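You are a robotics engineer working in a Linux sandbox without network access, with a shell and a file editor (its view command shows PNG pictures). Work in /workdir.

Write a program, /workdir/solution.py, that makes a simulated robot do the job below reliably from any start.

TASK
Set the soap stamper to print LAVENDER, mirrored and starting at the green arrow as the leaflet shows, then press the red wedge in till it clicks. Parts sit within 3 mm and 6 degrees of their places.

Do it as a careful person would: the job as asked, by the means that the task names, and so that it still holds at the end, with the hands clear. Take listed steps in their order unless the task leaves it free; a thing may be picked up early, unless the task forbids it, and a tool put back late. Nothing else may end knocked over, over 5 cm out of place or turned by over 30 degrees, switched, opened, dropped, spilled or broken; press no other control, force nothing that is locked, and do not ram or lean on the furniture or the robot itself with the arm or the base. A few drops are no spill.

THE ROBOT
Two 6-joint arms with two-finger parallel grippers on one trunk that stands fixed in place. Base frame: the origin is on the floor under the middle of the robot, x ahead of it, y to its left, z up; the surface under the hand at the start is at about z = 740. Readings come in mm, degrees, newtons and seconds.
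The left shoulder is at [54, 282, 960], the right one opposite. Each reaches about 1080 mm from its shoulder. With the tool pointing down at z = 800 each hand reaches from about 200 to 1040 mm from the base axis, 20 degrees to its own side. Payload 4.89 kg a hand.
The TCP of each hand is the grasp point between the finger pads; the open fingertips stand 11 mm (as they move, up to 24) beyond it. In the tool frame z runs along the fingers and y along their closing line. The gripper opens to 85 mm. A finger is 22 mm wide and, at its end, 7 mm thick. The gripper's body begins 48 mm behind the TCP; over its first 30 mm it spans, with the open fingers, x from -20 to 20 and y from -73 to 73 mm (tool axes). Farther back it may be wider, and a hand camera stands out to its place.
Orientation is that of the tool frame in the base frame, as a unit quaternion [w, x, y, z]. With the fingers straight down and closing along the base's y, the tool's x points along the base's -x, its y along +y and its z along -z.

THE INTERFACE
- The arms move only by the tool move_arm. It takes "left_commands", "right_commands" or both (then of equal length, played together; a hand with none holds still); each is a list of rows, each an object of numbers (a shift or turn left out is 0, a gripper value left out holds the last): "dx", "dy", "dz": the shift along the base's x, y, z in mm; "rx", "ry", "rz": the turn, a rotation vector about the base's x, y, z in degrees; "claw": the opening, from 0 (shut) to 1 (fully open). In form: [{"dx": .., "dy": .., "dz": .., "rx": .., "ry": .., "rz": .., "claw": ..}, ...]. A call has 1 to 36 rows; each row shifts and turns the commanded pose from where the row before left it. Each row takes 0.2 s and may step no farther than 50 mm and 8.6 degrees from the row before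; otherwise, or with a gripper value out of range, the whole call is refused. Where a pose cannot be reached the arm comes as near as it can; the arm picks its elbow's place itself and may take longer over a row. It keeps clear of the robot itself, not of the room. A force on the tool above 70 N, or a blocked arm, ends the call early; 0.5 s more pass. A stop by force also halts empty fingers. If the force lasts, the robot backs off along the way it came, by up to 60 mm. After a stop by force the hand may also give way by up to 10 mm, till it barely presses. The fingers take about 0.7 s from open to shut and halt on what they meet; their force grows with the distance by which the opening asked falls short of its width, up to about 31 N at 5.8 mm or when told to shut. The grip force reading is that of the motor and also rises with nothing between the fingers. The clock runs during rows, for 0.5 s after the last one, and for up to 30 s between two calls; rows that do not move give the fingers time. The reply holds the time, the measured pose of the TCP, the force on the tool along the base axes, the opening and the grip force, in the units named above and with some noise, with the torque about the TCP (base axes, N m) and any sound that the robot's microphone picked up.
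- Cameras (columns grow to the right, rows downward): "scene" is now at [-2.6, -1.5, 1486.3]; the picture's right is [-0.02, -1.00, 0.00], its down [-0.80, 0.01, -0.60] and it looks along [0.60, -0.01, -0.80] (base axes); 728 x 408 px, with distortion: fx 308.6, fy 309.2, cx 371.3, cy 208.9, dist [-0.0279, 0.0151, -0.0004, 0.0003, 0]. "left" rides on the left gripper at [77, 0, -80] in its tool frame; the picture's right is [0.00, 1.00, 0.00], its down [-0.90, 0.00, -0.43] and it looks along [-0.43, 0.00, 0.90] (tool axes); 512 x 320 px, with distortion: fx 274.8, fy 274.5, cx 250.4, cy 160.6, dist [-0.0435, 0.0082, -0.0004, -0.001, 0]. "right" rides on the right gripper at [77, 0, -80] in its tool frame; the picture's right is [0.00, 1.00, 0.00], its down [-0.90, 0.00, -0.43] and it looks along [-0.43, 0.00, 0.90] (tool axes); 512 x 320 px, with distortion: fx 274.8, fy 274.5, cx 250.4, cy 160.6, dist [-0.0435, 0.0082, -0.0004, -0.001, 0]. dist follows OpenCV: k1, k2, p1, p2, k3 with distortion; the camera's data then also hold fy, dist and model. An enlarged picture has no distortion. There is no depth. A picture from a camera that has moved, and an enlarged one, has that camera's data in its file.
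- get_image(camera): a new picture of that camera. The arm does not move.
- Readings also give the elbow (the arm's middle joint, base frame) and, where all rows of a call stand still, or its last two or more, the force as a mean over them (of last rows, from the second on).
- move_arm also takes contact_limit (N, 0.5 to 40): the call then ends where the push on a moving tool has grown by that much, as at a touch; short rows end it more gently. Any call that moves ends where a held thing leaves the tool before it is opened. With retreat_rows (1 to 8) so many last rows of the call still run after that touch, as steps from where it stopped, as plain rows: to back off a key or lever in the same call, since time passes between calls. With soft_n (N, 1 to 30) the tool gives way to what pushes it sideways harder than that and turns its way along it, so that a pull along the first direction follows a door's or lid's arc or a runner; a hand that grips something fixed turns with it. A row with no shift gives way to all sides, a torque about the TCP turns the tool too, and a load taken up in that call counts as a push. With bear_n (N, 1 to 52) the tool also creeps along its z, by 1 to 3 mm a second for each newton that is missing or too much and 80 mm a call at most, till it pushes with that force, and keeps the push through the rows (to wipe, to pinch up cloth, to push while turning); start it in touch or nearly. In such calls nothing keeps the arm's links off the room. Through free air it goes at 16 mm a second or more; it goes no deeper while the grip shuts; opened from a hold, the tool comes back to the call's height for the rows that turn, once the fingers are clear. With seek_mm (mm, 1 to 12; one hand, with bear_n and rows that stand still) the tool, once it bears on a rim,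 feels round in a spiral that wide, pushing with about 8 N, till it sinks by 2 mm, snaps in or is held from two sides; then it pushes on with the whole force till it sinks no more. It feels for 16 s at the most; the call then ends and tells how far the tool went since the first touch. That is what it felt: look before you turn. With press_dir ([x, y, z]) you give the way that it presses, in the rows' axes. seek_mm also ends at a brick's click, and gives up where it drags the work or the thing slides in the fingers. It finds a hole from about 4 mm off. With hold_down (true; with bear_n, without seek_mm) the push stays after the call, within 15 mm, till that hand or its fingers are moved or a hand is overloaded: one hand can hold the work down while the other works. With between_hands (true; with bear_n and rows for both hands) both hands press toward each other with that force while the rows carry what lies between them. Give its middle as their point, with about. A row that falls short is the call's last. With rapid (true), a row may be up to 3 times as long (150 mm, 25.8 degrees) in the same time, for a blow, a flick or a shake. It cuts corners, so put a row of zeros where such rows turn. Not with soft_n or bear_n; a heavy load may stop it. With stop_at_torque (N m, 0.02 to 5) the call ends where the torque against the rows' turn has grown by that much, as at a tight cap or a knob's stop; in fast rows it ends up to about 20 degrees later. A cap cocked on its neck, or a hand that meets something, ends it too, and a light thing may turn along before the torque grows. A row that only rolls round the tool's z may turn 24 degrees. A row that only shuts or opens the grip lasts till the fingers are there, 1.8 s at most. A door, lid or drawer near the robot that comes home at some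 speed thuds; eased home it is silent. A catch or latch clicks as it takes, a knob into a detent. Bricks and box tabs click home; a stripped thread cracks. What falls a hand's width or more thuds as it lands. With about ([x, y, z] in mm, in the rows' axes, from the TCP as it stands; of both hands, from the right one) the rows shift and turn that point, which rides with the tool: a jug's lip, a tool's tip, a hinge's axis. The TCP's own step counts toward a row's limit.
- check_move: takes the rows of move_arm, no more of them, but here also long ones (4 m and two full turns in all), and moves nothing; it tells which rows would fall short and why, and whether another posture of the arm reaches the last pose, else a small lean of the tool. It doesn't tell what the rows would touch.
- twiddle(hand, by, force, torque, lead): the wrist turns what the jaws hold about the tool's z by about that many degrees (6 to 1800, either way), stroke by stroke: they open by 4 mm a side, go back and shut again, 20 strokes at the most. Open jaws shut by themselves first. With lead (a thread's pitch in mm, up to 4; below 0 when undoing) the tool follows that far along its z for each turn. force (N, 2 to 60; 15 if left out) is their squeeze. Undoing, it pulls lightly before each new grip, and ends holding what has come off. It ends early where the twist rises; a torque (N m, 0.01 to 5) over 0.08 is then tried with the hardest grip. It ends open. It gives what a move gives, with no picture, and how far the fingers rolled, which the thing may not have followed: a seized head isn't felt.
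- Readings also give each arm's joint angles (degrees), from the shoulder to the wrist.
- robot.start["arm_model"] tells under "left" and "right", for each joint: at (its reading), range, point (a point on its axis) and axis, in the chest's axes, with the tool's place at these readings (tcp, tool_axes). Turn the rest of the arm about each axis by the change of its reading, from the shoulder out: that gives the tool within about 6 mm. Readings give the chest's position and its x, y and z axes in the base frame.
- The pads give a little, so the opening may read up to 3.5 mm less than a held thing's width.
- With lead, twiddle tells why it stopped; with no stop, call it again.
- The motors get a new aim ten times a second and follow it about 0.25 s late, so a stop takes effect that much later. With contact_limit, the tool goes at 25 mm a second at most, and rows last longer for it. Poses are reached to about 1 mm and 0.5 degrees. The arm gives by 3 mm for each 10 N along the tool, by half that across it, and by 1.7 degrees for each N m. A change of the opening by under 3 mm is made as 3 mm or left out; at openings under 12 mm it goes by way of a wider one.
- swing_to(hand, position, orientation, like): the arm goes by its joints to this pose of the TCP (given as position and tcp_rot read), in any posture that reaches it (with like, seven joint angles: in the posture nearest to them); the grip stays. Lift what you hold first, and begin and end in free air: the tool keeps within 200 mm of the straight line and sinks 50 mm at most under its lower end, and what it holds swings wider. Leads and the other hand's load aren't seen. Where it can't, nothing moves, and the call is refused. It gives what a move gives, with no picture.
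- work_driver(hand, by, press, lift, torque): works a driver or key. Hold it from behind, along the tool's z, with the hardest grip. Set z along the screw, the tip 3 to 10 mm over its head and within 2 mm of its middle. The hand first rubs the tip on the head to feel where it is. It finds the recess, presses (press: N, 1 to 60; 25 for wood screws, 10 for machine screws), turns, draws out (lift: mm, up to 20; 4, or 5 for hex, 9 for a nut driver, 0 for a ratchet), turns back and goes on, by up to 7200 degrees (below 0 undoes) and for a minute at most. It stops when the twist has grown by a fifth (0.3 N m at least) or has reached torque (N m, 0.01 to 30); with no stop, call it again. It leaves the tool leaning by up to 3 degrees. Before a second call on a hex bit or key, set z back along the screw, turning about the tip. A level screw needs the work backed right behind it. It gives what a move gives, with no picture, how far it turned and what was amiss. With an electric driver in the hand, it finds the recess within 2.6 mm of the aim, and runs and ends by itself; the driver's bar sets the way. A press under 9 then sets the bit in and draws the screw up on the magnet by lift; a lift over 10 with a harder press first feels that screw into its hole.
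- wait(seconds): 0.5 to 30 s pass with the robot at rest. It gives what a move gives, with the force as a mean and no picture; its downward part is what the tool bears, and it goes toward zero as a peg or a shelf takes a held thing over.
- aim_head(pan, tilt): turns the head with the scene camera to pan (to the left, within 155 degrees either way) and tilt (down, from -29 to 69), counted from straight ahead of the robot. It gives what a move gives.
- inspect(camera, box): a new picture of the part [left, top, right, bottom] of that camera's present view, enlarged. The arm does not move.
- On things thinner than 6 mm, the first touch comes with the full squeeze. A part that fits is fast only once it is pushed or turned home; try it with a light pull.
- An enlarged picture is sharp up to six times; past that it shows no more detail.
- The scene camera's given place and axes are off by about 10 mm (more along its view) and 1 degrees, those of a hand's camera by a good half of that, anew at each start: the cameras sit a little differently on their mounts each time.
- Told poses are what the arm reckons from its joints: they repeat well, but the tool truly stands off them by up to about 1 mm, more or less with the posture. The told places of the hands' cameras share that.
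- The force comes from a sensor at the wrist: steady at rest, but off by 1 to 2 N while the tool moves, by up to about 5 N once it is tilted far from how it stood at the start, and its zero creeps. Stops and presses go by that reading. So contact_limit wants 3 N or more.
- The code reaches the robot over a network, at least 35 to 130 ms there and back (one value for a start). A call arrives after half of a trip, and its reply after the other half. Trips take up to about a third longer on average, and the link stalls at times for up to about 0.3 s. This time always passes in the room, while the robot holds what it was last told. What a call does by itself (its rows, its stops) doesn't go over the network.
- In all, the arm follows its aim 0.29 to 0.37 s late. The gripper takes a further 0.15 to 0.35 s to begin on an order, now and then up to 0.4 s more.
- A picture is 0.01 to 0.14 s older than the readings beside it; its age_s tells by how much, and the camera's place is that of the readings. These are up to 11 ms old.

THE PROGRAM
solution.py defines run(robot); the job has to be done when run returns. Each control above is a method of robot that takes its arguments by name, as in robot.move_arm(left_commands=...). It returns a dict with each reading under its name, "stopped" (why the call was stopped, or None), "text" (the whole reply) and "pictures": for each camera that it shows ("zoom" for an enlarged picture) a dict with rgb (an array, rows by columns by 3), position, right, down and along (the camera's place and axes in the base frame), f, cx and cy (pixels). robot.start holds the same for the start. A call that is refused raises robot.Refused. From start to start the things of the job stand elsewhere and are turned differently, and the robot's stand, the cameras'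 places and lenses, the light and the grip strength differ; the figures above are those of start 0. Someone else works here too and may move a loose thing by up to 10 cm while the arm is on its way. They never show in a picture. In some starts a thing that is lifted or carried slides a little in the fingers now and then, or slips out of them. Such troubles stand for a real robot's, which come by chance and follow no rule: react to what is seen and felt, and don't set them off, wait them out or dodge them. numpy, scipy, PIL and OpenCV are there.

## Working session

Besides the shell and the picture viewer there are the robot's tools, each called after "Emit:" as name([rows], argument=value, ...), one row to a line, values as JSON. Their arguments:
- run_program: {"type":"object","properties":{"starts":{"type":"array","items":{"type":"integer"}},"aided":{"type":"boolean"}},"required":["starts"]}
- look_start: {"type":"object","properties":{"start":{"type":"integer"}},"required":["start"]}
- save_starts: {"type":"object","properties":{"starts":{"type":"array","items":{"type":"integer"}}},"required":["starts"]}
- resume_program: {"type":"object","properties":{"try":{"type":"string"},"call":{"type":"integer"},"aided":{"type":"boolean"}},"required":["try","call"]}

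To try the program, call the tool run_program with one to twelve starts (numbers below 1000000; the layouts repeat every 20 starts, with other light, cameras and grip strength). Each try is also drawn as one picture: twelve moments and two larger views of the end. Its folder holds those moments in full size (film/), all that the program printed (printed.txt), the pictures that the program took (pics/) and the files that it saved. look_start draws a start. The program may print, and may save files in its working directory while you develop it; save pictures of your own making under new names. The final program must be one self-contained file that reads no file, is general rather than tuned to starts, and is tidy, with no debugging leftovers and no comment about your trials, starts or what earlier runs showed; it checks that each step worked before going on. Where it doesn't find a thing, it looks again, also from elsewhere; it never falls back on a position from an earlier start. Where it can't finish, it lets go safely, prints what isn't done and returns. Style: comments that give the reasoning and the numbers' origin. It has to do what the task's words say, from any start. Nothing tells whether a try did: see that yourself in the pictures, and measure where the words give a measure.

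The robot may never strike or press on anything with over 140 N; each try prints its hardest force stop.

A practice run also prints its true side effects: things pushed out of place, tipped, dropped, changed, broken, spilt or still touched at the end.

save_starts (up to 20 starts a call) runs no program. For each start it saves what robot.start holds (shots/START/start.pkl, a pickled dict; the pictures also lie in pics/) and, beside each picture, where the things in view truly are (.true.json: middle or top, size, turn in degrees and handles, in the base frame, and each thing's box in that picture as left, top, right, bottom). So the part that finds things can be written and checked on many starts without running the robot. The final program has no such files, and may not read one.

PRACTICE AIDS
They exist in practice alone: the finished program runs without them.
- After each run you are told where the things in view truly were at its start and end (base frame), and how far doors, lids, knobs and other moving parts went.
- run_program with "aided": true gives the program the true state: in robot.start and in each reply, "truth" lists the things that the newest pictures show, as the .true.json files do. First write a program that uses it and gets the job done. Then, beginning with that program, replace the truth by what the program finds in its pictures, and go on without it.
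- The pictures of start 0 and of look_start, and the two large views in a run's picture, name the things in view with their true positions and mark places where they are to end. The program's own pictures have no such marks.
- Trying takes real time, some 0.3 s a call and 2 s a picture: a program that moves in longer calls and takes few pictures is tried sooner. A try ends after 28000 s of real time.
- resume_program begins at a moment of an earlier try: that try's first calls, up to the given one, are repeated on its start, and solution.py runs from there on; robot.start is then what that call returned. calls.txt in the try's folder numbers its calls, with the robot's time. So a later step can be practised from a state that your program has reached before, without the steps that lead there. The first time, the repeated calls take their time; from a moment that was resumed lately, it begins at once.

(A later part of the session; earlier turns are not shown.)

```bash
cd /workdir && cat dev/p2_vision.py
```

```text
# ------------------------------------------------------------------ seeing

class Picture:
    """A picture with its camera. fix leads from the camera's told pose to its true one."""

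    def __init__(self, data, fix=np.eye(4), blinds=()):
        self.rgb = cv2.GaussianBlur(np.asarray(data["rgb"], np.float32), (0, 0), 0.7)
        self.told = np.eye(4)
        self.told[:3] = np.c_[data["right"], data["down"], data["along"], data["position"]]
        self.pose = self.told @ fix
        self.focal = np.array([data["f"], data.get("fy", data["f"])])
        self.centre = np.array([data["cx"], data["cy"]])
        self.k1, self.k2 = data.get("dist", (0, 0))[:2]
        self.blinds = list(blinds)

    @property
    def eye(self):
        return self.pose[:3, 3]

    def project(self, points, pose=None):
        pose = self.pose if pose is None else pose
        p = (np.asarray(points, float) - pose[:3, 3]) @ pose[:3, :3]
        u = p[..., :2] / np.maximum(p[..., 2:], 1.0)
        r2 = np.minimum((u ** 2).sum(-1, keepdims=True), 2.5)
        return u * (1 + self.k1 * r2 + self.k2 * r2 ** 2) * self.focal + self.centre

    def colours(self, points):
        """The colours at an array of rows by columns of points; NaN outside the picture."""
        return cv2.remap(self.rgb, self.project(points).astype(np.float32), None, cv2.INTER_LINEAR,
                         borderValue=(np.nan,) * 3)

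    def shows(self, points, blinds=()):
        """Which of the points lie in the picture with nothing known in front of them."""
        u = self.project(points)
        seen = (u > 1).all(-1) & (u < np.array(self.rgb.shape[1::-1]) - 2).all(-1)
        for box in [*self.blinds, *blinds]:
            seen &= ~box.hides(self.eye, points)
        return seen


class Edges:
    """Points on an outline, with their outward normals and the tint that is stronger inside (None: any)."""

    def __init__(self, points, normals, tint):
        self.points, self.normals, self.tint = np.array(points, float), np.array(normals, float), tint

    @staticmethod
    def of_lines(lines, z, tint, step=1.0, trim=1.0):
        points, normals = [], []
        for a, b in np.array(lines, float):
            length = norm(b - a)
            along = (b - a) / length
            for s in np.linspace(trim, length - trim, max(2, int(length / step))):
                points.append([*(a + s * along), z])
                normals.append([along[1], -along[0], 0])
        return Edges(points, normals, tint)

    @staticmethod
    def of_polygon(polygon, z, tint, step=1.0):
        return Edges.of_lines(list(zip(polygon, polygon[1:] + polygon[:1])), z, tint, step)

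    def part(self, keep):
        return Edges(self.points[keep], self.normals[keep], self.tint)

    def moved(self, pose):
        return Edges(apply(pose, self.points), self.normals @ pose[:3, :3].T, self.tint)

    def shown(self, picture, pose, blinds=()):
        return self.part(picture.shows(apply(pose, self.points), blinds))

    def facing(self, picture, pose):
        """How wide a wall of 1 mm under each point looks from the camera; below 0 it is hidden."""
        way = apply(inv(pose), picture.eye) - self.points
        return (way * self.normals).sum(1) / way[:, 2]


def stroke_distance(letter, points):
    best = np.full(points.shape[:-1], np.inf)
    for line in STROKES[letter]:
        for a, b in zip(np.array(line[:-1]), np.array(line[1:])):
            t = np.clip((points[..., :2] - a) @ (b - a) / ((b - a) @ (b - a)), 0, 1)
            best = np.minimum(best, norm(points[..., :2] - a - t[..., None] * (b - a), axis=-1))
    return best


def glyph_edges(letter):
    """The outline of a letter: the flanks and round ends of its strokes, where these lie free."""
    lines = [pair for line in STROKES[letter] for a, b in zip(line, line[1:]) for pair in ((a, b), (b, a))]
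    flanks = Edges.of_lines(lines, GLYPH_Z, CREAM, step=0.6, trim=0.0)
    ends = np.array([(*p, GLYPH_Z) for p in sorted({p for line in STROKES[letter] for p in line})])
    angle = np.radians(np.arange(0, 360, 30))
    normals = np.r_[flanks.normals, np.tile(np.c_[np.cos(angle), np.sin(angle), 0 * angle], (len(ends), 1))]
    points = np.r_[flanks.points, np.repeat(ends, len(angle), 0)] + STROKE_RADIUS * normals
    free = stroke_distance(letter, points + 0.7 * normals) > STROKE_RADIUS + 0.68
    return Edges(points, normals, CREAM).part(free)


GLYPH_EDGES = {letter: glyph_edges(letter) for letter in STROKES}
GLYPH_IMAGES = {letter: np.clip(STROKE_RADIUS + 0.5 - stroke_distance(letter, grid(7, 9, 0.5)), 0, 1)
                .astype(np.float32) for letter in STROKES}
RIM_EDGES = Edges.of_polygon(corners(*RIM), RIM_Z, BRASS)
MARK_EDGES = [Edges.of_polygon(ARROW, MARK_Z, GREEN), Edges.of_polygon(corners(*RED_MARK), MARK_Z, RED)]


def find_edges(picture, edges, pose, reach):
    """How far along its normal each point's edge truly lies, and whether there is a clear one."""
    offsets = np.linspace(-reach - 0.3, reach + 0.3, 41)
    across = apply(pose, edges.points[:, None] + offsets[:, None] * edges.normals[:, None])
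    colours = picture.colours(across)
    k = max(1, round(0.2 / (offsets[1] - offsets[0])))
    step = np.nan_to_num(colours[:, :-2 * k] - colours[:, 2 * k:])
    drop = norm(step, axis=-1) if edges.tint is None else step @ np.array(edges.tint, np.float32)
    offsets = offsets[k:-k]
    best = (drop * (1 - 0.4 * np.minimum((offsets / reach) ** 2, 2))).argmax(1)     # of two alike, the nearer
    peak = drop[np.arange(len(drop)), best]
    weight = np.maximum(drop - 0.6 * peak[:, None], 0) * (abs(offsets - offsets[best, None]) < 0.6) + 1e-9
    clear = peak > max(4.0, 0.25 * np.percentile(peak, 70))     # 4 grey levels are more than the grain
    return (weight * offsets).sum(1) / weight.sum(1), clear


def fit_edges(picture, groups, pose, slack, reaches):
    """Move a model till its edges lie on the picture's.

    slack is how far the pose may be off, as a twist in its own frame; 0 fixes a coordinate.
    Gives the pose and the share of the points that lie within 0.4 mm of an edge.
    """
    groups = [edges for edges in groups if len(edges.points)]
    free = np.flatnonzero(slack)
    v = np.zeros(6)
    for reach in reaches:
        now = pose @ twist(v)
        points, found, normals = [np.zeros((0, 3))], [np.zeros((0, 3))], [np.zeros((0, 3))]
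        for edges in groups:
            shift, clear = find_edges(picture, edges, now, reach)
            points.append(edges.points[clear])
            normals.append(edges.normals[clear])
            found.append(points[-1] + shift[clear, None] * normals[-1])
        points, found, normals = map(np.concatenate, (points, found, normals))
        if len(points) < 12:
            return pose, 0.0
        # gauge turns a miss in the picture into mm along the edge's normal.
        pixels = picture.project(apply(now, found))
        along = picture.project(apply(now, found + np.cross(normals, [0, 0, 1]))) - pixels
        gauge = np.c_[-along[:, 1], along[:, 0]]
        gauge /= (gauge * (picture.project(apply(now, found + normals)) - pixels)).sum(1)[:, None]

        def misses(x):
            v[free] = x
            return ((picture.project(apply(pose @ twist(v), points)) - pixels) * gauge).sum(1)

        def costs(x, scale=0.2 * reach):
            # Cauchy's loss lets stray edges go; the slack counts like a point that is good to 0.2 mm.
            off = misses(x) / scale
            return np.r_[scale * np.sign(off) * np.sqrt(np.log1p(off ** 2)), 0.2 * x / np.array(slack)[free]]

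        off = misses(least_squares(costs, v[free], max_nfev=20).x)
    return pose @ twist(v), (abs(off) < 0.4).sum() / sum(len(e.points) for e in groups)


STANDING = (3, 3, 0, 0, 0, 5)       # slack of a thing that stands on a known level
ANY_LEVEL = (6, 6, 10, 0, 0, 5)     # the same, seen by a camera that isn't calibrated yet
LOOSE = (3, 0.5, 3, 0, 5, 1)        # slack of a block in the fingers: it can slide and tip between the pads


def top_edges(picture, kind, pose):
    """The edges on a block's top that can be trusted from this camera."""
    if kind == WEDGE:
        top = Edges.of_polygon(corners(*WEDGE_SIZE[:2] / 2), WEDGE_SIZE[2], RED, 0.5)
        crease = top.facing(picture, pose) > 0.03       # where a red side shows, only the brightness changes
        return [top.part(~crease), Edges(top.points[crease], top.normals[crease], None)]
    # Where the letter's wall shows, the light decides whether its top or its foot makes the edge.
    # And an edge is sure to stand out only where the dark face lies behind it.
    glyph = GLYPH_EDGES[kind]
    way = apply(inv(pose), picture.eye) - glyph.points
    behind = glyph.points - way * (GLYPH_Z - BLOCK[2]) / way[:, 2:]
    return [glyph.part((glyph.facing(picture, pose) < 0.15) & (abs(behind[:, :2]) < BLOCK[:2] / 2 - 0.4).all(1))]


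def side_edges(picture, kind, pose, heights):
    """The level edges at these heights on a letter's sides that face the camera."""
    sides = [Edges.of_polygon(corners(*BLOCK[:2] / 2), z, None, 0.5) for z in heights if kind != WEDGE]
    return [edges.part(edges.facing(picture, pose) > 0.2).shown(picture, pose) for edges in sides]


def fit_block(picture, kind, pose, slack=STANDING, alone=False):
    """The exact pose of a standing letter or wedge from one that is a few mm off, or None."""
    groups = top_edges(picture, kind, pose) + side_edges(picture, kind, pose, BRASS_SIDE[1:] if alone else ())
    reaches = (5, 3, 1.5, 0.8, 0.6) if kind == WEDGE else (2, 1.5, 0.8, 0.6)
    pose, support = fit_edges(picture, groups, pose, slack, reaches)
    return pose if support > 0.7 else None


def fit_held(picture, kind, pose):
    """The pose of a block between the pads that was last at pose, or None. It may have slid and tipped."""
    best = (0.0, None)
    pad = frame(z=BLOCK[2] - 5)
    for tip, along, down in itertools.product((0, -10, 10, -20, 20), (0, -3, 3), (0, 3, 6, 9, -3)):
        start = pose @ frame(along, 0, -down) @ pad @ pitch(tip) @ inv(pad)
        groups = top_edges(picture, kind, start) + side_edges(picture, kind, start, BRASS_SIDE)
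        fitted, support = fit_edges(picture, groups, start, LOOSE, (1.5, 0.8, 0.6))
        if support > best[0]:
            best = (support, fitted)
        if support > 0.92:
            break
    print("      fit_held", best[0], tip, along, down)
    return best[1] if best[0] > 0.75 else None


def read_letter(picture, poses, spread):
    """Match all letters within spread mm of each pose. Gives the best: score, letter and pose."""
    best = (0.0, None, None)
    patch = grid(7 + spread, 9 + spread, 0.5, GLYPH_Z)
    for pose in poses:
        green = np.nan_to_num(picture.colours(apply(pose, patch))[..., 1])
        for letter, image in GLYPH_IMAGES.items():
            _, score, _, (i, j) = cv2.minMaxLoc(cv2.matchTemplate(green, image, cv2.TM_CCOEFF_NORMED))
            if score > best[0]:
                best = (score, letter, pose @ frame(i / 2 - spread, j / 2 - spread))
    return best


GOOD_MATCH = 0.75           # a letter matches itself with over 0.85, anything else stays under 0.7


def peaks(image, least, radius):
    """Row and column of the local maxima over least, the highest first."""
    image = np.nan_to_num(image).copy()
    while image.max() > least:
        row, column = np.unravel_index(image.argmax(), image.shape)
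        yield row, column
        cv2.circle(image, (int(column), int(row)), radius, 0, -1)


def disc(radius):
    return cv2.getStructuringElement(cv2.MORPH_ELLIPSE, (2 * radius + 1, 2 * radius + 1))


def redness(colours):
    return np.nan_to_num((colours[..., 0] - colours[..., 1]) / (colours[..., 0] + 30))


def find_letters(picture, middle, half, foot_z, slack=STANDING):
    """All upright letters round middle whose feet stand at foot_z, as (letter, pose)."""
    plane = apply(frame(*middle[:2], foot_z), grid(half, half, 0.5, GLYPH_Z))
    green = np.nan_to_num(picture.colours(plane)[..., 1])
    ground = cv2.morphologyEx(green, cv2.MORPH_OPEN, disc(4))       # wipes out the 2.4 mm strokes
    strokes = ((green > 1.4 * ground + 15) & (ground > 0)).astype(np.float32)
    found = []
    for _, (row, column) in zip(range(24), peaks(cv2.GaussianBlur(strokes, (0, 0), 8), 0.15, 24)):
        poses = [frame(*plane[row, column, :2], foot_z, yaw) for yaw in range(0, 360, 6)]
        score, letter, pose = read_letter(picture, poses, 6)
        pose = fit_block(picture, letter, pose, slack=slack) if score > GOOD_MATCH else None
        if pose is not None and all(norm(pose[:2, 3] - other[:2, 3]) > 8 for _, other in found):
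            found.append((letter, pose))
    return found


def find_wedges(picture, middle, half, foot_z):
    """The upright wedge, seen from above, as a list of (WEDGE, pose)."""
    plane = apply(frame(*middle[:2], foot_z), grid(half, half, 0.5, WEDGE_SIZE[2]))
    red = (redness(picture.colours(plane)) > 0.36).astype(np.uint8)     # the case's wood stays under 0.3
    found = []
    for outline in cv2.findContours(cv2.morphologyEx(red, cv2.MORPH_OPEN, disc(3)),
                                    cv2.RETR_EXTERNAL, cv2.CHAIN_APPROX_SIMPLE)[0]:
        if 200 < cv2.contourArea(outline) / 4 < 800:                    # the top alone has 280 mm2
            (column, row), _, angle = cv2.minAreaRect(outline)
            poses = [fit_block(picture, WEDGE, frame(*plane[round(row), round(column), :2], foot_z, yaw))
                     for yaw in (angle, angle + 90)]
            found += [(WEDGE, pose) for pose in poses if pose is not None][:1]
    return found


def on_paper(colours):
    """The share of white among these colours: the leaflet's drawings have white all round them."""
    high, low = np.nan_to_num(colours).max(-1), np.nan_to_num(colours).min(-1)
    return np.mean((high - low < 0.14 * high) & (high > 0.6 * np.percentile(high, 90)))


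def ring_round(pose, radius):
    angle = np.radians(np.arange(0, 360, 5))
    return apply(pose, radius * np.c_[np.cos(angle), np.sin(angle), 0 * angle])[None]


def find_cases(picture, middle, half):
    """Middles of the type cases, 130 x 110 mm of dark brown on the light table."""
    plane = apply(frame(*middle[:2], TABLE_Z + 15), grid(half, half, 4))
    colours = np.nan_to_num(picture.colours(plane))
    r, g, b = colours.transpose(2, 0, 1)
    table = cv2.morphologyEx(g, cv2.MORPH_CLOSE, np.ones((45, 45), np.uint8))
    brown = (g < 0.6 * table) & (r > 1.15 * g) & (g > b) & (r - g > 0.6 * (g - b))
    share = cv2.GaussianBlur(cv2.blur(brown.astype(np.float32), (25, 25)), (0, 0), 3)
    places = [plane[at] for at in peaks(share, 0.35, 30)]
    return [p for p in places if on_paper(picture.colours(ring_round(frame(*p), 100))) < 0.45]


def find_frames(picture, middle, half, floor_z):
    """Rough poses of what looks like the stamper's brass frame, the likeliest first, either way round."""
    step = 2.0
    plane = apply(frame(*middle[:2], floor_z), grid(half, half, step, RIM_Z))
    colours = picture.colours(plane)
    yellow = (colours[..., 1] - colours[..., 2]) / (colours[..., 1] + 60)
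    yellow = np.nan_to_num(yellow, nan=np.nanmedian(yellow)).astype(np.float32)
    yaws = np.arange(0, 180, 3)
    scores = []
    for yaw in yaws:
        p = abs(apply(frame(yaw=-yaw), grid(92, 92, step))[..., :2])
        outside = (p - RIM).max(-1)
        rails, band = (outside < 0) & (outside > -7), (outside > 1) & (outside < 12)
        scores.append(cv2.filter2D(yellow, -1, (rails / rails.sum() - band / band.sum()).astype(np.float32)))
    scores = np.array(scores)
    poses = [frame(*plane[row, column, :2], floor_z, yaws[scores[:, row, column].argmax()])
             for _, (row, column) in zip(range(6), peaks(scores.max(0), 0.06, 40))]
    return [p for p in poses if on_paper(picture.colours(ring_round(p, 110))) < 0.45]


def fit_stamper(picture, pose, line=(), slack=(3, 3, 0.5, 0, 0, 3)):
    """The stamper's exact pose from one that is up to 3 mm off, or None.

    line holds the blocks in it, as (kind, pose in the stamper's frame).
    """
    blocks = [box_of(kind, pose @ place, 0.5) for kind, place in line]
    brass = Box.around(pose, RIM[0] + 0.5, RIM[1] + 0.5, MARK_Z, RIM_Z)
    rim = RIM_EDGES.shown(picture, pose, blocks)
    groups = [rim] + [edges.shown(picture, pose, [brass, *blocks]) for edges in MARK_EDGES]
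    groups += [top_edges(picture, kind, pose @ place)[0].moved(place).shown(picture, pose) for kind, place in line if kind != WEDGE]
    pose, _ = fit_edges(picture, groups, pose, np.multiply(slack, (1, 1, 0, 0, 0, 1)), (3.5, 2))
    pose, support = fit_edges(picture, groups, pose, slack, (1.2, 0.7))
    if len(rim.points) < 50 or support < 0.6:
        return None
    shift, clear = find_edges(picture, rim, pose, 1.0)
    return pose if np.mean(clear & (abs(shift) < 0.5)) > 0.6 else None


def shows_marks(picture, pose):
    """Whether the green arrow and the red mark are where this pose of the stamper has them."""
    arrow = picture.colours(apply(pose @ frame(59, -25), grid(4, 1.5, 1, MARK_Z)))
    mark = picture.colours(apply(pose @ frame(*RED_MARK[2:]), grid(5, 2.5, 1, MARK_Z)))
    return np.mean(arrow[..., 1] > arrow[..., 0] + 8) > 0.4 and np.mean(redness(mark) > 0.3) > 0.4
```

```bash
cd /workdir && cat dev/p3_arm.py && cat dev/dbg.py && cat dev/lib.py && cat dev/sheet.py
```

```text
# ------------------------------------------------------------------ an arm

TIP = 24.0                  # the fingertips stand this far beyond the TCP when nearly shut
FULL_OPENING = 85.0
CAMERA_SLANT = 25.55        # with the tool leaning by this, its camera looks straight down
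MOUNT = frame(77.1, 0, -80.4) @ pitch(-CAMERA_SLANT) @ frame(yaw=90)    # the camera's told pose on the tool
DOWN = pitch(180)           # the tool points down and closes along y


def tool(position, yaw, lean=0.0):
    return frame(*position, yaw) @ DOWN @ pitch(lean)


class Arm:
    """One arm with its gripper and its camera."""

    def __init__(self, robot, side):
        self.robot, self.side = robot, side
        self.outward = 1 if side == "left" else -1
        self.reply = robot.start
        self.heard = ""
        self.camera = robot.start["pictures"][side]
        self.offset = np.zeros(3)
        self.trust_camera(Picture(self.camera))
        self.fix = np.eye(4)
        self.table = TABLE_Z
        self.calibrated = False
        # The arm moves in an upright plane through its first axis, and the tool hangs beside that plane.
        model = robot.start["arm_model"][side]
        self.first_axis = np.array(model["point"][0][:2]) + robot.start["chest position"][:2]
        self.tool_offset = np.subtract(model["point"][6], model["point"][0]) @ model["axis"][1]
        self.roll_range = min(np.abs(model["range"][6]))
        points = np.array(model["point"])
        in_plane = points - np.outer(points @ model["axis"][1], model["axis"][1])
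        self.shoulder_z = points[1, 2] + robot.start["chest position"][2]
        self.length = norm(in_plane[3] - in_plane[1]) + norm(in_plane[4] - in_plane[3])
        self.wrist_link = abs((model["tcp"] - points[5]) @ model["axis"][5])
        self.hand_length = abs((model["tcp"] - points[5]) @ model["axis"][6])

    @property
    def pose(self):
        w, x, y, z = self.reply[self.side + "_tcp_rot"]
        pose = frame(*(self.offset + self.reply[self.side + "_position"]))
        pose[:3, :3] = Rotation.from_quat([x, y, z, w]).as_matrix()
        return pose

    def trust_camera(self, picture):
        """The TCP's reading stands up to 2 mm off the camera's told pose, in which all is measured."""
        self.offset += (picture.told @ inv(MOUNT))[:3, 3] - self.position

    @property
    def position(self):
        return self.pose[:3, 3]

    @property
    def width(self):
        return self.reply[self.side + "_width"]

    @property
    def force(self):
        return np.array(self.reply[self.side + "_force"])

    def easy_yaw(self, position):
        """The tool's yaw at this place with the wrist's last joint in the middle of its range."""
        x, y = position[:2] - self.first_axis
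        return np.degrees(np.arctan2(y, x) - np.arcsin(self.tool_offset / np.hypot(x, y)))

    def split(self, pose):
        """A tool pose as position, yaw and lean vector. The yaw runs as the wrist's joint does."""
        upright = pose @ DOWN
        easy = self.easy_yaw(pose[:3, 3])
        yaw = easy + wrap(yaw_of(upright) - easy)
        return np.r_[pose[:3, 3], turn_of(frame(yaw=-yaw) @ upright)[:2], yaw]

    def roll_left(self, pose):
        """By how much the wrist's last joint stays short of its stop at this pose."""
        return self.roll_range - abs(self.split(pose)[5] - self.easy_yaw(pose[:3, 3]))

    def reach_left(self, pose):
        """By how much the arm is short of full stretch at this pose."""
        wrist = apply(pose, (0, 0, -self.hand_length))
        plane = frame(*self.first_axis, self.shoulder_z, self.easy_yaw(wrist))
        (x, _, z), (u, _, w) = apply(inv(plane), wrist), (inv(plane) @ pose)[:3, 2]
        return self.length - norm([x, z] - self.wrist_link * np.array([-w, u]) / np.hypot(u, w))

    def play(self, rows, **options):
        """Run rows. Gives why they were stopped, or None."""
        for first in range(0, len(rows), 36):
            self.reply = self.robot.move_arm(**{self.side + "_commands": rows[first:first + 36]}, **options)
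            self.heard += self.reply["text"]
            debug(self, rows[first:first + 36], options)
            if self.reply["stopped"]:
                return self.reply["stopped"]
        return None

    def go(self, goal, step=30.0, opening=None):
        """Go straight to a pose through free air, easing in and out."""
        start, end = self.split(self.pose), self.split(goal)
        count = int(max(norm(end[:3] - start[:3]) / step, norm(end[3:] - start[3:]) / 7.5)) + 1
        shares = np.cumsum([0, 0.5] + [1] * (count - 1) + [0.5] if count > 1 else [0, 1]) / count
        poses = [frame(*v[:3], v[5]) @ twist([0, 0, 0, v[3], v[4], 0])
                 for v in start + shares[:, None] * (end - start)]
        rows = [row(b[:3, 3] - a[:3, 3], turn_of(b @ inv(a))) for a, b in zip(poses, poses[1:])]
        if opening is not None:
            rows[0]["claw"] = opening / FULL_OPENING
        stopped = self.play(rows + [row()])        # a row at rest, so that the next picture is of this pose
        if stopped:
            raise Trouble(f"the {self.side} arm was stopped: {stopped}")
        if norm(self.position - goal[:3, 3]) > 4 or norm(turn_of(self.pose @ inv(goal))) > 2:
            raise Trouble(f"the {self.side} arm fell short of {goal[:3, 3].round()}")

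    def settle(self, goal, across):
        """Take out the error along one direction. The joints move in steps that are worth up to 1 mm."""
        self.go(goal, step=10)
        for _ in range(2):
            error = (goal[:3, 3] - self.position) @ across
            if abs(error) > 0.6:
                self.play([row(error * across)])

    def feel(self, shift, step, limit):
        """Shift until the push grows by limit. Gives whether it did."""
        count = int(np.ceil(norm(shift) / step))
        return bool(self.play([row(np.array(shift) / count)] * count, contact_limit=limit))

    def shift(self, shift, step=10.0):
        count = int(np.ceil(norm(shift) / step))
        return self.play([row(np.array(shift) / count)] * count)

    def set_opening(self, opening):
        self.play([{"claw": opening / FULL_OPENING}])

    def rise_to(self, z):
        if self.position[2] < z - 1:
            self.go(at_height(self.pose, z))

    def travel(self, goal, safe_z, opening=None):
        """Go to a pose with the TCP no lower than safe_z on the way."""
        self.rise_to(safe_z)
        self.go(at_height(goal, max(goal[2, 3], safe_z)), opening=opening)
        if goal[2, 3] < safe_z:
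            self.go(goal)

    def view_pose(self, point, yaw, lean, distance):
        """The tool pose from which the camera looks at point from that distance."""
        turned = tool((0, 0, 0), yaw, lean)
        pose = tool(point - apply(turned @ MOUNT @ self.fix, (0, 0, distance)), yaw, lean)
        inward = np.r_[self.first_axis - pose[:2, 3], 0] / norm(self.first_axis - pose[:2, 3])
        while self.reach_left(pose) < 10:       # a view from a little aside will do
            pose = frame(*5 * inward) @ pose
        return pose

    def look(self, points=None):
        """A picture from the hand's camera, enlarged to these points as far as it stays sharp."""
        size = np.array(self.camera["rgb"].shape[1::-1])
        low, high = np.zeros(2), size
        if points is not None:
            pixels = Picture(self.camera).project(points, self.pose @ MOUNT @ self.fix).clip(0, size)
            half = size / 2 * np.clip((np.ptp(pixels, axis=0) / size).max(), 1 / 5, 1)
            middle = ((pixels.min(0) + pixels.max(0)) / 2).clip(half, size - half)
            low, high = middle - half, middle + half
        reply = self.robot.inspect(camera=self.side, box=[int(round(v)) for v in (*low, *high)])
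        # The fingers with their links, and the palm, each with a small margin.
        gap = self.width / 2
        blinds = [Box(self.pose, (-13, gap - 1, -60), (13, gap + 14, TIP + 2)),
                  Box(self.pose, (-13, -gap - 14, -60), (13, -gap + 1, TIP + 2)),
                  Box(self.pose, (-22, gap, -60), (22, 75, -8)), Box(self.pose, (-22, -75, -60), (22, -gap, -8))]
        picture = Picture(reply["pictures"]["zoom"], self.fix, blinds)
        self.trust_camera(picture)
        return picture


def row(shift=(0, 0, 0), turn=(0, 0, 0)):
    return dict(zip(("dx", "dy", "dz", "rx", "ry", "rz"), map(float, (*shift, *turn))))


def solve_camera(views, places):
    """The error of a camera's mount, from letters that were seen from several poses.

    views holds (picture, letter's index, pixel), places the letters' rough places.
    Gives the fix, the letters' true height and the remaining miss in pixels.
    """
    def misses(v):
        points = np.c_[v[7:].reshape(-1, 2), np.full(len(places), v[6])]
        off = [picture.project(points[i], picture.told @ twist(v[:6])) - pixel for picture, i, pixel in views]
        # The mount is told to about 6 mm and 0.6 degrees; a letter is found to about 0.2 pixels.
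        return np.r_[np.ravel(off), 0.2 * v[:3] / 6, 0.2 * v[3:6] / 0.6]

    result = least_squares(misses, np.r_[np.zeros(6), places[0][2], np.ravel(places[:, :2])], loss="soft_l1")
    return twist(result.x[:6]), result.x[6], np.sqrt(np.mean(result.fun[:-6] ** 2))




def debug(arm, rows, options):
    r = arm.reply; s = arm.side
    tot = [round(sum(x.get(k, 0) for x in rows), 1) for k in ("dx", "dy", "dz", "rz")]
    known = ("left_", "right_", "chest", "head", "time", "left joints", "right joints", "stopped in")
    extra = [l for l in r["text"].split("\n") if not l.startswith(known)]
    print(f"      [{r['time']}] {s[0]} {len(rows)} {tot} {options or ''} -> {r[s+'_position']} F{r[s+'_force']} w{r[s+'_width']} g{r[s+'_grip_force']} {(r['stopped'] or '')[:110]} {extra or ''}")


import builtins


def print(*args):
    with open("log.txt", "a") as log:
        builtins.print(*args, file=log)
    if str(args[0]).startswith(("Not done", "Done", "Trouble")):
        builtins.print(*args)
import json, glob
from PIL import Image
exec(open('/workdir/dev/p1_model.py').read()+open('/workdir/dev/p2_vision.py').read()+open('/workdir/dev/p3_arm.py').read())
np.set_printoptions(precision=2, suppress=True, linewidth=200)
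def load(run, n, fix=np.eye(4)):
    p = glob.glob(f'/workdir/runs/{run:03d}_*/pics/{n:03d}_*.png')[0]
    d = json.load(open(p[:-4]+'.json')); d['rgb'] = np.array(Image.open(p).convert('RGB'))
    return Picture(d, fix)
def draw(pic, groups, pose, name, k=2):
    im = cv2.resize(pic.rgb.clip(0,255).astype(np.uint8), None, fx=k, fy=k, interpolation=cv2.INTER_CUBIC)
    for g in groups:
        for u in pic.project(apply(pose, g.points)):
            cv2.circle(im, tuple(int(round(v)) for v in (u+0.5)*k-0.5), 1, (0,255,255), -1)
    if name: Image.fromarray(im).save(name)
    return im
import pickle
import re, time
def pics(run,k):
    """all hand pictures of a run with their calibrated poses"""
    d=f'/workdir/runs/{run:03d}_start{k}'
    log=open(d+'/log.txt').read()
    fix={}
    for m in re.finditer(r'(left|right) camera.*px \[(.*?)\] \[(.*?)\] ([\d.]+)',log):
        fix[m[1][0]]=(twist([*map(float,m[2].split()),*map(float,m[3].split())]),float(m[4])-34.4)
    moves=re.findall(r'\] ([lr]) \d+ .*?-> .*? w([\d.]+)',log)
    calls=[l.split()[-1] for l in open(d+'/calls.txt') if l.strip() and l.split()[0].isdigit()]
    files=sorted(p for p in glob.glob(d+'/pics/*.json') if not p.split('/')[-1].startswith('000'))
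    out={}; i=j=0
    for c in calls:
        if c=='move_arm': side,w=moves[i]; i+=1
        elif c in('inspect','get_image'):
            f=files[j]; j+=1
            dd=json.load(open(f)); dd['rgb']=np.array(Image.open(f[:-5]+'.png').convert('RGB'))
            fx,tb=fix.get(side,(np.eye(4),740))
            p=Picture(dd,fx); p.tool=p.told@inv(MOUNT); p.side=side; p.width=float(w); p.table=tb
            g=p.width/2
            p.blinds=[Box(p.tool, (-13, g - 1, -60), (13, g + 14, TIP + 2)),Box(p.tool, (-13, -g - 14, -60), (13, -g + 1, TIP + 2)),Box(p.tool, (-22, g, -60), (22, 75, -8)), Box(p.tool, (-22, -75, -60), (22, -g, -8))]
            out[int(f.split('/')[-1][:3])]=p
    return out
import sys,glob
from PIL import Image, ImageDraw
# usage: sheet.py RUN_startK:SEL ...   SEL = -n (last n) | a..b (index range) | list of numbers
ps=[]
for a in sys.argv[1:]:
    run,sel=a.split(':'); r,k=run.split('_')
    d=f'/workdir/runs/{int(r):03d}_start{k}'
    q=sorted(p for p in glob.glob(d+'/pics/*.png') if not p.split('/')[-1].startswith('000'))
    if sel.startswith('-'): ps+=q[int(sel):]
    elif '..' in sel: i,j=sel.split('..'); ps+=q[int(i):int(j)]
    else: ps+=[p for p in q if int(p.split('/')[-1].split('_')[0]) in map(int,sel.split(','))]
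cols=3 if len(ps)>4 else min(2,len(ps))
W,H=512,320
im=Image.new('RGB',(W*cols,H*((len(ps)+cols-1)//cols)))
for i,p in enumerate(ps):
    x=Image.open(p).convert('RGB').resize((W,H)); ImageDraw.Draw(x).text((4,4),p.split('/')[-3][4:]+' '+p.split('/')[-1],fill=(255,0,255)); im.paste(x,(i%cols*W,i//cols*H))
im.save('/tmp/s.png')
```

```bash
cd /workdir && cat dev/p4_job.py
```

```text
# ------------------------------------------------------------------ the job

# The fingers are 22 mm wide and a block only 15, so they take it off centre, toward the open
# end of the line: their edge then stays 3 mm short of the neighbour.
GRIP_SHIFT = 6.5
GRIP_Z = 13.0               # fingertips over the block's foot: 3 mm over the rim when it is seated
GRIP_OPENING = 34.0         # 7 mm of air beside the block, and more to the next row of the case
ENTRY_GAP = 2.2             # a letter goes down this far from its neighbour, then slides up to it
CLEAR_Z = FLOOR_Z + GLYPH_Z + 10    # over the table: clears the letters in the stamper
TRIES = 5


def grip_pose(block, flipped):
    """The tool's pose on a block. The camera is on the open side of the line unless flipped."""
    return block @ tool((-GRIP_SHIFT, 0, GRIP_Z + TIP), 180 * flipped)


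def square(middle, half):
    return Box.around(frame(*middle), half, half, 0, 0).corners()


class Job:
    def __init__(self, robot):
        self.robot = robot
        self.arms = [Arm(robot, "left"), Arm(robot, "right")]
        self.stamper = None     # its pose as last seen
        self.line = []          # (kind, pose in the stamper's frame) of what is set so far
        self.stock = []         # (kind, pose, arm) of the blocks that are still to be had
        self.homes = {}         # where each arm waits

    # ---- getting about

    def safe_z(self, arm):
        """The TCP's height at which a block in the fingers clears everything on the table."""
        return arm.table + CLEAR_Z + GRIP_Z + TIP

    def park(self, arm):
        home = self.homes[arm]
        if norm(arm.position - home[:3, 3]) > 10:
            arm.travel(home, self.safe_z(arm) + 20, opening=FULL_OPENING)

    def take_turn(self, arm):
        for other in self.arms:
            if other is not arm:
                self.park(other)

    def view(self, arm, point, yaw, lean, distance, half):
        """Look at the square of that half size round point, with the fingers open."""
        arm.travel(arm.view_pose(np.array(point), yaw, lean, distance), self.safe_z(arm), opening=FULL_OPENING)
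        return arm.look(square(point, half))

    def view_from_above(self, arm, point, distance, half):
        return self.view(arm, point, arm.easy_yaw(point), CAMERA_SLANT, distance, half)

    # ---- finding things

    def survey(self):
        """Rough places of the stamper and of the cases, left one first, from the head's camera."""
        picture = Picture(self.robot.start["pictures"]["scene"])
        frames = find_frames(picture, (600, 0), 400, TABLE_Z + FLOOR_Z)
        cases = find_cases(picture, (600, 0), 520)
        stamper = frames[0]
        cases = [place for place in cases if norm(place[:2] - stamper[:2, 3]) > 80]
        cases = sorted(cases, key=lambda place: norm(place[:2] - stamper[:2, 3]))[:2]
        return stamper, sorted(cases, key=lambda place: -place[1])

    def read_case(self, arm, middle):
        """Calibrate the arm's camera on the letters of a case, and add its blocks to the stock."""
        middle = np.r_[middle[:2], arm.table + POCKET_Z + GLYPH_Z]
        letters = find_letters(self.view_from_above(arm, middle, 260, 90), middle, 110, arm.table + POCKET_Z, ANY_LEVEL)
        if len(letters) < 3:
            raise Trouble("no letters to be seen at the case")
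        places = np.array([(*pose[:2, 3], middle[2]) for _, pose in letters])
        middle = (places.min(0) + places.max(0)) / 2
        # Turns show the camera's offset from the tool's axis, leans its height, shifts its angles.
        pictures = []
        for turn, lean, distance, aside in ((70, 0, 170, (35, 0)), (140, 15, 240, (0, 40)), (-70, 20, 170, (-35, 0)),
                                            (-140, 0, 220, (0, -40)), (0, 25, 170, (0, 0))):
            arm.travel(arm.view_pose(middle + (*aside, 0), arm.easy_yaw(middle) + turn, lean, distance), self.safe_z(arm))
            pictures.append(arm.look(square(middle, 55)))
        # The letters are found more exactly once the camera is roughly right, hence two rounds.
        for slack in (ANY_LEVEL, STANDING):
            views = []
            for picture in pictures:
                picture.pose = picture.told @ arm.fix
                for letter, pose in find_letters(picture, middle, 75, arm.table + POCKET_Z, slack):
                    seen = apply(pose, (0, 0, GLYPH_Z))
                    i = norm((places - seen)[:, :2], axis=1).argmin()
                    if letters[i][0] == letter:
                        views.append((picture, i, picture.project(seen)))
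            fix, height, miss = solve_camera(views, places)
            print(f"{arm.side} camera: {len(views)} sightings fit to {miss:.2f} px", fix[:3, 3].round(2), turn_of(fix).round(2), height)
            if len(views) < 14 or miss > 0.9:
                raise Trouble("the views of the case don't agree")
            arm.fix, arm.table, arm.calibrated = fix, height - GLYPH_Z - POCKET_Z, True
        picture.pose = picture.told @ fix
        blocks = (find_letters(picture, middle, 75, arm.table + POCKET_Z)
                  + find_wedges(picture, middle, 75, arm.table + POCKET_Z))
        # N and the wedge look the same when turned by half; they stand like the others in their case.
        usual = next(yaw_of(pose) for kind, pose in blocks if kind not in ("N", WEDGE))
        for kind, pose in blocks:
            if kind in ("N", WEDGE) and abs(wrap(yaw_of(pose) - usual)) > 90:
                pose = pose @ frame(yaw=180)
            self.stock.append((kind, pose, arm))
        print(f"{arm.side} case holds:", *(kind for kind, _ in blocks))

    def find_stamper(self, arm, guess):
        """Find the stamper within about 150 mm of guess."""
        floor_z = arm.table + FLOOR_Z
        middle = np.r_[guess[:2], floor_z]
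        for pose in find_frames(self.view(arm, middle, arm.easy_yaw(middle), 0, 350, 200), middle, 220, floor_z)[:3]:
            picture = self.view_from_above(arm, pose[:3, 3], 220, 105)
            for rough in find_frames(picture, pose[:3, 3], 100, floor_z)[:1]:
                for way in (rough, rough @ frame(yaw=180)):
                    fitted = fit_stamper(picture, way, self.line) if shows_marks(picture, way) else None
                    if fitted is not None:
                        self.stamper = fitted
                        print("stamper at", fitted[:3, 3].round(1), "turned by", yaw_of(fitted).round(1))
                        return
        raise Trouble("the stamper isn't to be seen")

    def see_stamper(self, arm, blinds=()):
        """Measure the stamper from where the hand is now. Gives the picture."""
        picture = arm.look(Box.around(self.stamper, RIM[0] + 5, 32, MARK_Z, GLYPH_Z).corners())
        picture.blinds += blinds
        pose = fit_stamper(picture, self.stamper, self.line)
        if pose is None:
            raise Trouble("the stamper isn't where it was")
        print("   stamper moved", (inv(self.stamper) @ pose)[:3, 3].round(2), wrap(yaw_of(pose) - yaw_of(self.stamper)).round(2))
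        self.stamper = pose
        return picture

    def see_standing(self, arm, kind, pose):
        """The exact pose of a block that should stand near pose."""
        picture = arm.look(box_of(kind, pose, 12).corners())
        if kind != WEDGE:
            score, letter, pose = read_letter(picture, [pose @ frame(yaw=a) for a in (-6, 0, 6)], 6)
            if score < GOOD_MATCH or letter != kind:
                raise Trouble(f"{kind} isn't where it was")
        pose = fit_block(picture, kind, pose, alone=True)
        if pose is None:
            raise Trouble(f"{kind} isn't where it was")
        return pose

    def see_held(self, arm, kind, held):
        """The pose of the block in the tool's frame, from the one that it had before."""
        picture = arm.look(box_of(kind, arm.pose @ held, 8).corners())
        picture.blinds = [box_of(other, self.stamper @ place, 1.5) for other, place in self.line]
        pose = fit_held(picture, kind, arm.pose @ held)
        if pose is None:
            raise Trouble(f"{kind} isn't to be seen in the fingers")
        new = inv(arm.pose) @ pose
        print("   held", new[:3, 3].round(1).tolist(), "tip", round(np.degrees(np.arcsin(new[0, 2])), 1), "change", norm((inv(held) @ new)[:3, 3]).round(1))
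        return new

    # ---- setting one block

    def place_of(self, index):
        """Where the block of that index enters the channel, in the stamper's frame."""
        edge = self.line[-1][1][0, 3] - BLOCK[0] / 2 if self.line else CHANNEL[0]
        if index == len(WORD):
            return frame((edge - CHANNEL[0]) / 2)
        return frame(edge - ENTRY_GAP - BLOCK[0] / 2)

    def pick(self, arm, kind, pose, flipped):
        """Grip a standing block and lift it. Gives its pose in the tool's frame."""
        over = frame(z=top_of(kind) - GRIP_Z + 5)       # fingertips 5 mm over the block's top
        arm.travel(over @ grip_pose(pose, flipped), self.safe_z(arm), opening=GRIP_OPENING)
        pose = self.see_standing(arm, kind, pose)
        grip = grip_pose(pose, flipped)
        arm.settle(over @ grip, grip[:3, 1])
        if arm.feel((0, 0, grip[2, 3] - arm.position[2]), 3, 6):
            raise Trouble(f"the fingers met something on their way down to {kind}")
        pose = self.see_standing(arm, kind, pose)
        print("   at grip", (inv(grip_pose(pose, flipped)) @ arm.pose)[:3, 3].round(2))
        arm.set_opening(0)
        held = inv(arm.pose) @ pose
        if not BLOCK[1] - 4.5 < arm.width < BLOCK[1] + 1.5:
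            raise Trouble(f"the fingers shut to {arm.width} mm on {kind}")
        arm.shift((0, 0, 9), 3)
        arm.go(at_height(arm.pose, self.safe_z(arm)), step=10)
        return self.see_held(arm, kind, held)

    def insert(self, arm, kind, held, flipped):
        """Bring the held block to the stamper and seat it in the channel."""
        index = len(self.line)
        place = self.place_of(index)
        # The block hides what lies beyond it. A camera on the open side goes past the place to see the neighbour.
        lookout = frame(0 if flipped else 25, 0, CLEAR_Z - FLOOR_Z)
        arm.go(self.stamper @ place @ lookout @ inv(held), step=25)
        held = self.see_held(arm, kind, held)
        self.see_stamper(arm, [box_of(kind, arm.pose @ held, 2)])
        arm.go(self.stamper @ place @ frame(z=CLEAR_Z - FLOOR_Z) @ inv(held))
        if arm.feel((0, 0, RIM_Z + 3 - CLEAR_Z + FLOOR_Z), 3, 5):
            raise Trouble(f"{kind} met something over the channel")
        held = self.see_held(arm, kind, held)
        arm.settle(self.stamper @ place @ frame(z=RIM_Z + 3) @ inv(held), self.stamper[:3, 1])
        print("   over", (inv(self.stamper) @ arm.pose @ held)[:3, 3].round(2), place[0, 3])
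        touched = arm.feel((0, 0, -RIM_Z - 6), 1, 6)
        foot = (inv(self.stamper) @ arm.pose @ held)[:3, 3]
        print("   seated", touched, foot.round(2))
        if kind != WEDGE:
            if not touched or foot[2] > 4:
                raise Trouble(f"{kind} didn't reach the channel's floor")
            arm.shift((0, 0, 0.7))
            arm.feel((slot_x(index) + 0.8 - foot[0]) * self.stamper[:3, 0], 0.5, 6)
            print("   slid", (inv(self.stamper) @ arm.pose @ held)[:3, 3].round(2))
        place = inv(self.stamper) @ arm.pose @ held
        arm.set_opening(GRIP_OPENING - 4)
        arm.shift((0, 0, 20))
        return frame(place[0, 3])

    def check_line(self, arm, expected):
        """Look at the whole stamper and measure every block that should be in it."""
        yaw = yaw_of(self.stamper)
        yaw += 180 * round(wrap(arm.split(arm.pose)[5] - yaw) / 180)
        arm.travel(arm.view_pose(apply(self.stamper, (0, 0, RIM_Z)), yaw, CAMERA_SLANT, 200), self.safe_z(arm), opening=FULL_OPENING)
        known, self.line = self.line, [(kind, place) for kind, place in expected]
        picture = self.see_stamper(arm)
        line = []
        for kind, place in expected:
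            pose = fit_block(picture, kind, self.stamper @ place)
            if pose is None:
                self.line = known
                raise Trouble(f"{kind} isn't in its place")
            line.append((kind, inv(self.stamper) @ pose))
        print("   line", *[f'{k} {p[0, 3] - slot_x(i):.2f} {p[1, 3]:.2f} {yaw_of(p):.1f} |' for i, (k, p) in enumerate(line)])
        self.line = line

    def set_block(self, kind):
        item = next(item for item in self.stock if item[0] == kind)
        _, pose, arm = item
        self.take_turn(arm)
        goal = self.stamper @ self.place_of(len(self.line))
        flipped = max((False, True), key=lambda f: min(arm.roll_left(grip_pose(p, f)) for p in (pose, goal)))
        print(kind, "flipped", flipped)
        held = self.pick(arm, kind, pose, flipped)
        self.stock = [other for other in self.stock if other is not item]
        place = self.insert(arm, kind, held, flipped)
        self.check_line(arm, self.line + [(kind, place)])
        return arm, flipped

    def press_wedge(self, arm, flipped):
        pose = self.stamper @ self.line[-1][1]
        goal = pose @ tool((-GRIP_SHIFT, 0, WEDGE_SIZE[2] + TIP + 12), 180 * flipped)
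        arm.travel(goal, self.safe_z(arm), opening=0)
        arm.set_opening(0)
        arm.feel((0, 0, -14), 1, 5)
        for _ in range(12):
            arm.play([row((0, 0, -1)), row(), row()])
            if "snap" in arm.heard or arm.force[2] > 40:
                break
        arm.shift((0, 0, 30))

    def run(self):
        stamper, cases = self.survey()
        for arm, case in zip(self.arms, cases):
            self.homes[arm] = tool((case[0] - 50, case[1] + 150 * arm.outward, TABLE_Z + 220), 0)
        for arm, case in zip(self.arms[::-1], cases[::-1]):
            self.take_turn(arm)
            self.read_case(arm, case)
        self.find_stamper(arm, stamper[:3, 3])
        for kind in (*WORD, WEDGE):
            for _ in range(4):
                item = next(item for item in self.stock if item[0] == kind)
                arm = item[2]
                try:
                    arm, flipped = self.set_block(kind)
                    break
                except Trouble as trouble:
                    print("Trouble", kind, trouble, arm.position.round())
                    if arm.width > 10:
                        raise
                    self.stock = [other for other in self.stock if other is not item]
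                    middle = np.r_[arm.position[:2], arm.table + 15]
                    for turn in (120, -120, 0):
                        picture = self.view(arm, middle, arm.easy_yaw(middle) + turn, 0, 220, 80)
                    found = [pose for z in (0, POCKET_Z, 13) for k, pose in
                             (find_wedges if kind == WEDGE else find_letters)(picture, middle, 130, arm.table + z)
                             if k == kind and all(norm(pose[:2, 3] - p[:2, 3]) > 10 for _, p, _ in self.stock)]
                    if not found:
                        raise Trouble("lost")
                    pose = fit_block(picture, kind, found[0], slack=ANY_LEVEL)
                    z = min((0, POCKET_Z, 13), key=lambda z: abs(pose[2, 3] - arm.table - z))
                    print("Trouble solved: found at", pose[:3, 3].round(1), z)
                    self.stock.insert(0, (kind, at_height(pose, arm.table + z), arm))
        self.press_wedge(arm, flipped)
        self.check_line(arm, self.line)
        self.park(arm)


def run(robot):
    try:
        Job(robot).run()
    except Trouble as trouble:
        print("Not done:", trouble)
```

```bash
cd /workdir && ls runs | tail -30 && ls runs/014_start5 && python3 dev/sheet.py 13_6:148,150,152,154,156 14_5:-1 && tail -60 runs/014_start5/log.txt | cut -c1-220
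```

```text
002_start0
003_start0
004_start0
005_start0
006_start0
007_start0
008_start0
009_start0
010_start0
011_start0
012_start1
012_start2
012_start3
012_start4
012_start5
012_start6
013_start1
013_start2
013_start3
013_start4
013_start5
013_start6
014_start10
014_start2
014_start3
014_start4
014_start5
014_start7
014_start8
014_start9
calls.txt
film
film.png
log.txt
pics
printed.txt
solution.py
      [410.5] r 1 [-0.5, 0.4, 0.0, 0.0]  -> [621.9, -23.2, 826.5] F[0.1, -0.6, -0.1] w19.9 g23.2  
      [411.4] r 1 [0.5, -0.5, 0.0, 0.0]  -> [622.7, -24.2, 826.5] F[0.6, -0.3, -0.7] w19.9 g22.9  
   over [-46.25  -0.65  12.61] -46.494806978101295
      [415.2] r 16 [0.0, 0.0, -16.0, 0.0] {'contact_limit': 6} -> [622.5, -23.9, 813.9] F[0.3, -0.2, 1.3] w19.9 g23.1 stopped in row 16 (right hand): the force on the tool changed by as much as was asked; the commanded p
   seated True [-4.617e+01 -3.000e-01  1.000e-02]
      [416.1] r 1 [0.0, 0.0, 0.7, 0.0]  -> [622.5, -23.9, 814.8] F[0.2, -0.4, -0.2] w19.9 g22.6  
      [417.8] r 5 [1.5, 1.6, 0.0, 0.0] {'contact_limit': 6} -> [623.6, -23.1, 814.7] F[-0.6, -0.5, -0.3] w19.9 g22.1  
   slid [-44.83  -0.57   0.81]
      [419.1] r 1 [0, 0, 0, 0]  -> [623.6, -23.1, 814.7] F[-0.1, -0.2, 0.3] w30.5 g0.0  
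      [420.1] r 2 [0.0, 0.0, 20.0, 0.0]  -> [623.7, -23.1, 834.5] F[0.1, 0.1, 0.1] w30.0 g0.1  
      [421.2] r 2 [0.0, 0.0, 15.5, 0.0]  -> [623.8, -22.8, 850.3] F[0.5, 0.2, 0.1] w30.5 g0.1  
      [423.1] r 6 [63.7, 65.7, 34.5, 0.7]  -> [687.5, 43.0, 884.6] F[-1.3, 0.1, 1.1] w85.2 g0.1  
   stamper moved [0.39 0.05 0.16] 0.05
   line L 0.02 -0.19 0.2 | A 0.18 -0.35 -0.1 | V 0.20 0.28 -0.1 | E 0.18 -0.25 -0.2 | N 0.14 -0.23 0.2 | D 0.24 0.43 -0.1 | E 0.37 -0.15 0.0 | R -0.04 -0.15 -0.6 |
wedge flipped False
      [428.2] r 21 [-59.9, -236.2, -34.5, -137.0]  -> [626.8, -192.2, 849.9] F[0.8, 0.4, 0.0] w34.3 g0.1  
      [429.6] r 4 [0.8, -1.0, -49.2, -0.2]  -> [627.2, -193.2, 801.1] F[0.2, 0.0, 0.3] w34.3 g0.0  
      [430.8] r 2 [0.8, -0.1, -0.6, -0.0]  -> [628.2, -193.1, 800.1] F[-0.4, -0.5, 0.9] w34.3 g0.1  
      [432.5] r 5 [0.0, 0.0, -14.6, 0.0] {'contact_limit': 6} -> [628.5, -193.1, 786.2] F[0.2, 0.2, 0.7] w34.3 g0.1  
   at grip [-0.02  0.36 -0.72]
      [434.1] r 1 [0, 0, 0, 0]  -> [628.4, -193.1, 786.2] F[0.5, 0.3, 0.8] w19.9 g22.3  
      [435.3] r 3 [0.0, 0.0, 9.0, 0.0]  -> [628.3, -193.2, 794.6] F[0.8, -0.2, 0.5] w19.9 g22.5  
      [437.6] r 8 [0.0, 0.0, 55.3, -0.0]  -> [628.6, -192.9, 850.3] F[0.1, 0.0, -0.1] w19.9 g22.6  
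      fit_held 0.9632352941176471 0 0 0
   held [-11.1, -0.2, 41.5] tip 1.2 change 6.0
      [442.6] r 21 [-1.5, 174.8, 4.9, 137.7]  -> [627.2, -18.6, 855.6] F[-0.4, -0.6, 1.1] w19.9 g22.8  
      fit_held 0.7867647058823529 20 3 -3
   held [-3.9, 0.6, 35.6] tip -1.7 change 9.3
   stamper moved [-0.63 -0.17  0.2 ] -0.05
      [445.6] r 2 [-13.0, -15.4, -6.5, 0.2]  -> [613.2, -33.9, 849.8] F[0.5, -0.5, 0.5] w19.9 g23.3  
      [447.9] r 8 [0.0, 0.0, -23.4, 0.0] {'contact_limit': 5} -> [613.6, -34.7, 826.4] F[-1.3, -2.0, 1.2] w19.9 g23.2  
      fit_held 0.9264705882352942 10 3 3
   held [-3.6, 0.7, 35.5] tip -2.2 change 0.4
      [450.2] r 2 [0.5, 0.5, -0.9, -0.4]  -> [613.3, -34.4, 825.3] F[-3.3, -4.4, 1.5] w19.9 g22.7  
   over [-60.92   0.64  12.79] -60.01782391953149
      [453.7] r 16 [0.0, 0.0, -16.0, 0.0] {'contact_limit': 6} -> [613.2, -34.9, 815.2] F[-1.3, -1.5, 0.7] w19.9 g22.9 stopped in row 14 (right hand): the force on the tool changed by as much as was asked; the commanded 
   seated True [-61.43   0.41   2.68]
      [455.4] r 1 [0, 0, 0, 0]  -> [613.2, -34.9, 815.3] F[0.4, -0.1, 0.1] w30.0 g0.1  
      [456.4] r 2 [0.0, 0.0, 20.0, 0.0]  -> [614.2, -33.6, 835.3] F[0.4, 0.1, -0.2] w30.0 g0.1  
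      [457.5] r 2 [0.0, 0.0, 14.5, -0.0]  -> [614.1, -33.6, 849.9] F[1.3, 0.7, 0.7] w30.0 g0.1  
      [459.5] r 6 [73.5, 76.1, 35.1, -0.3]  -> [687.9, 42.3, 884.8] F[-1.6, 0.7, 2.1] w85.2 g0.1  
   stamper moved [ 1.31  0.09 -0.5 ] 0.11
   line L 0.08 -0.13 0.0 | A 0.19 -0.36 0.0 | V 0.18 0.28 -0.1 | E 0.10 -0.19 0.1 | N 0.07 -0.22 0.3 | D 0.17 0.39 0.2 | E 0.31 -0.25 -0.2 | R 0.12 -0.20 -0.3 | wedge -0.51 0.06 -0.3 |
      [461.6] r 6 [-74.9, -76.4, -35.0, -0.3]  -> [612.5, -33.9, 850.4] F[0.7, -0.2, 0.3] w0.0 g17.9  
      [462.6] r 2 [0.5, -0.2, -14.8, -0.0]  -> [613.9, -34.2, 835.4] F[0.2, -0.9, 0.7] w0.0 g18.0  
      [463.5] r 1 [0, 0, 0, 0]  -> [613.9, -34.1, 835.4] F[0.1, -0.7, 1.0] w0.0 g18.1  
      [467.1] r 14 [0.0, 0.0, -14.0, 0.0] {'contact_limit': 5} -> [613.8, -34.1, 824.3] F[0.8, -0.3, 1.7] w0.0 g18.6 stopped in row 14 (right hand): the force on the tool changed by as much as was asked; the commanded po
      [468.4] r 3 [0.0, 0.0, -1.0, 0.0]  -> [613.8, -34.1, 824.2] F[1.0, -0.3, 3.3] w0.0 g13.0  
      [469.6] r 3 [0.0, 0.0, -1.0, 0.0]  -> [613.9, -34.1, 824.2] F[0.2, -0.7, 5.6] w0.0 g13.0  
      [470.9] r 3 [0.0, 0.0, -1.0, 0.0]  -> [613.5, -34.0, 824.1] F[1.7, -1.0, 7.2] w0.0 g13.1  
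      [472.2] r 3 [0.0, 0.0, -1.0, 0.0]  -> [613.8, -34.0, 824.0] F[0.0, -1.3, 10.4] w0.0 g13.4  
      [473.4] r 3 [0.0, 0.0, -1.0, 0.0]  -> [614.0, -34.0, 824.0] F[-1.3, -1.6, 12.2] w0.0 g13.1  
      [474.7] r 3 [0.0, 0.0, -1.0, 0.0]  -> [613.7, -33.9, 823.9] F[-0.5, -1.5, 13.8] w0.0 g13.2  
      [476.0] r 3 [0.0, 0.0, -1.0, 0.0]  -> [613.7, -34.1, 823.1] F[-3.0, -1.8, 13.8] w0.0 g13.1  ['heard: snap']
      [477.2] r 3 [0.0, 0.0, 30.0, 0.0]  -> [613.3, -33.9, 847.3] F[0.5, 0.1, 1.1] w0.0 g18.3  
      [478.3] r 2 [0.0, 0.0, 2.5, 0.0]  -> [613.3, -34.1, 849.2] F[0.4, 0.0, 0.2] w0.0 g17.8  
      [480.2] r 6 [74.8, 77.8, 35.3, 0.5]  -> [688.3, 43.8, 885.0] F[-1.2, -0.1, 0.7] w84.7 g0.0  
   stamper moved [-0.27 -0.02  0.14] -0.02
   line L 0.08 -0.15 0.0 | A 0.20 -0.32 -0.0 | V 0.20 0.34 0.1 | E 0.09 -0.17 0.1 | N 0.07 -0.22 0.2 | D 0.08 0.43 0.2 | E 0.21 -0.24 -0.2 | R 0.07 -0.18 0.2 | wedge -0.57 0.11 0.2 |
      [484.1] r 15 [-69.1, -354.5, 75.0, -48.0]  -> [619.6, -311.5, 960.3] F[0.0, 0.2, 0.6] w84.7 g0.0  
```

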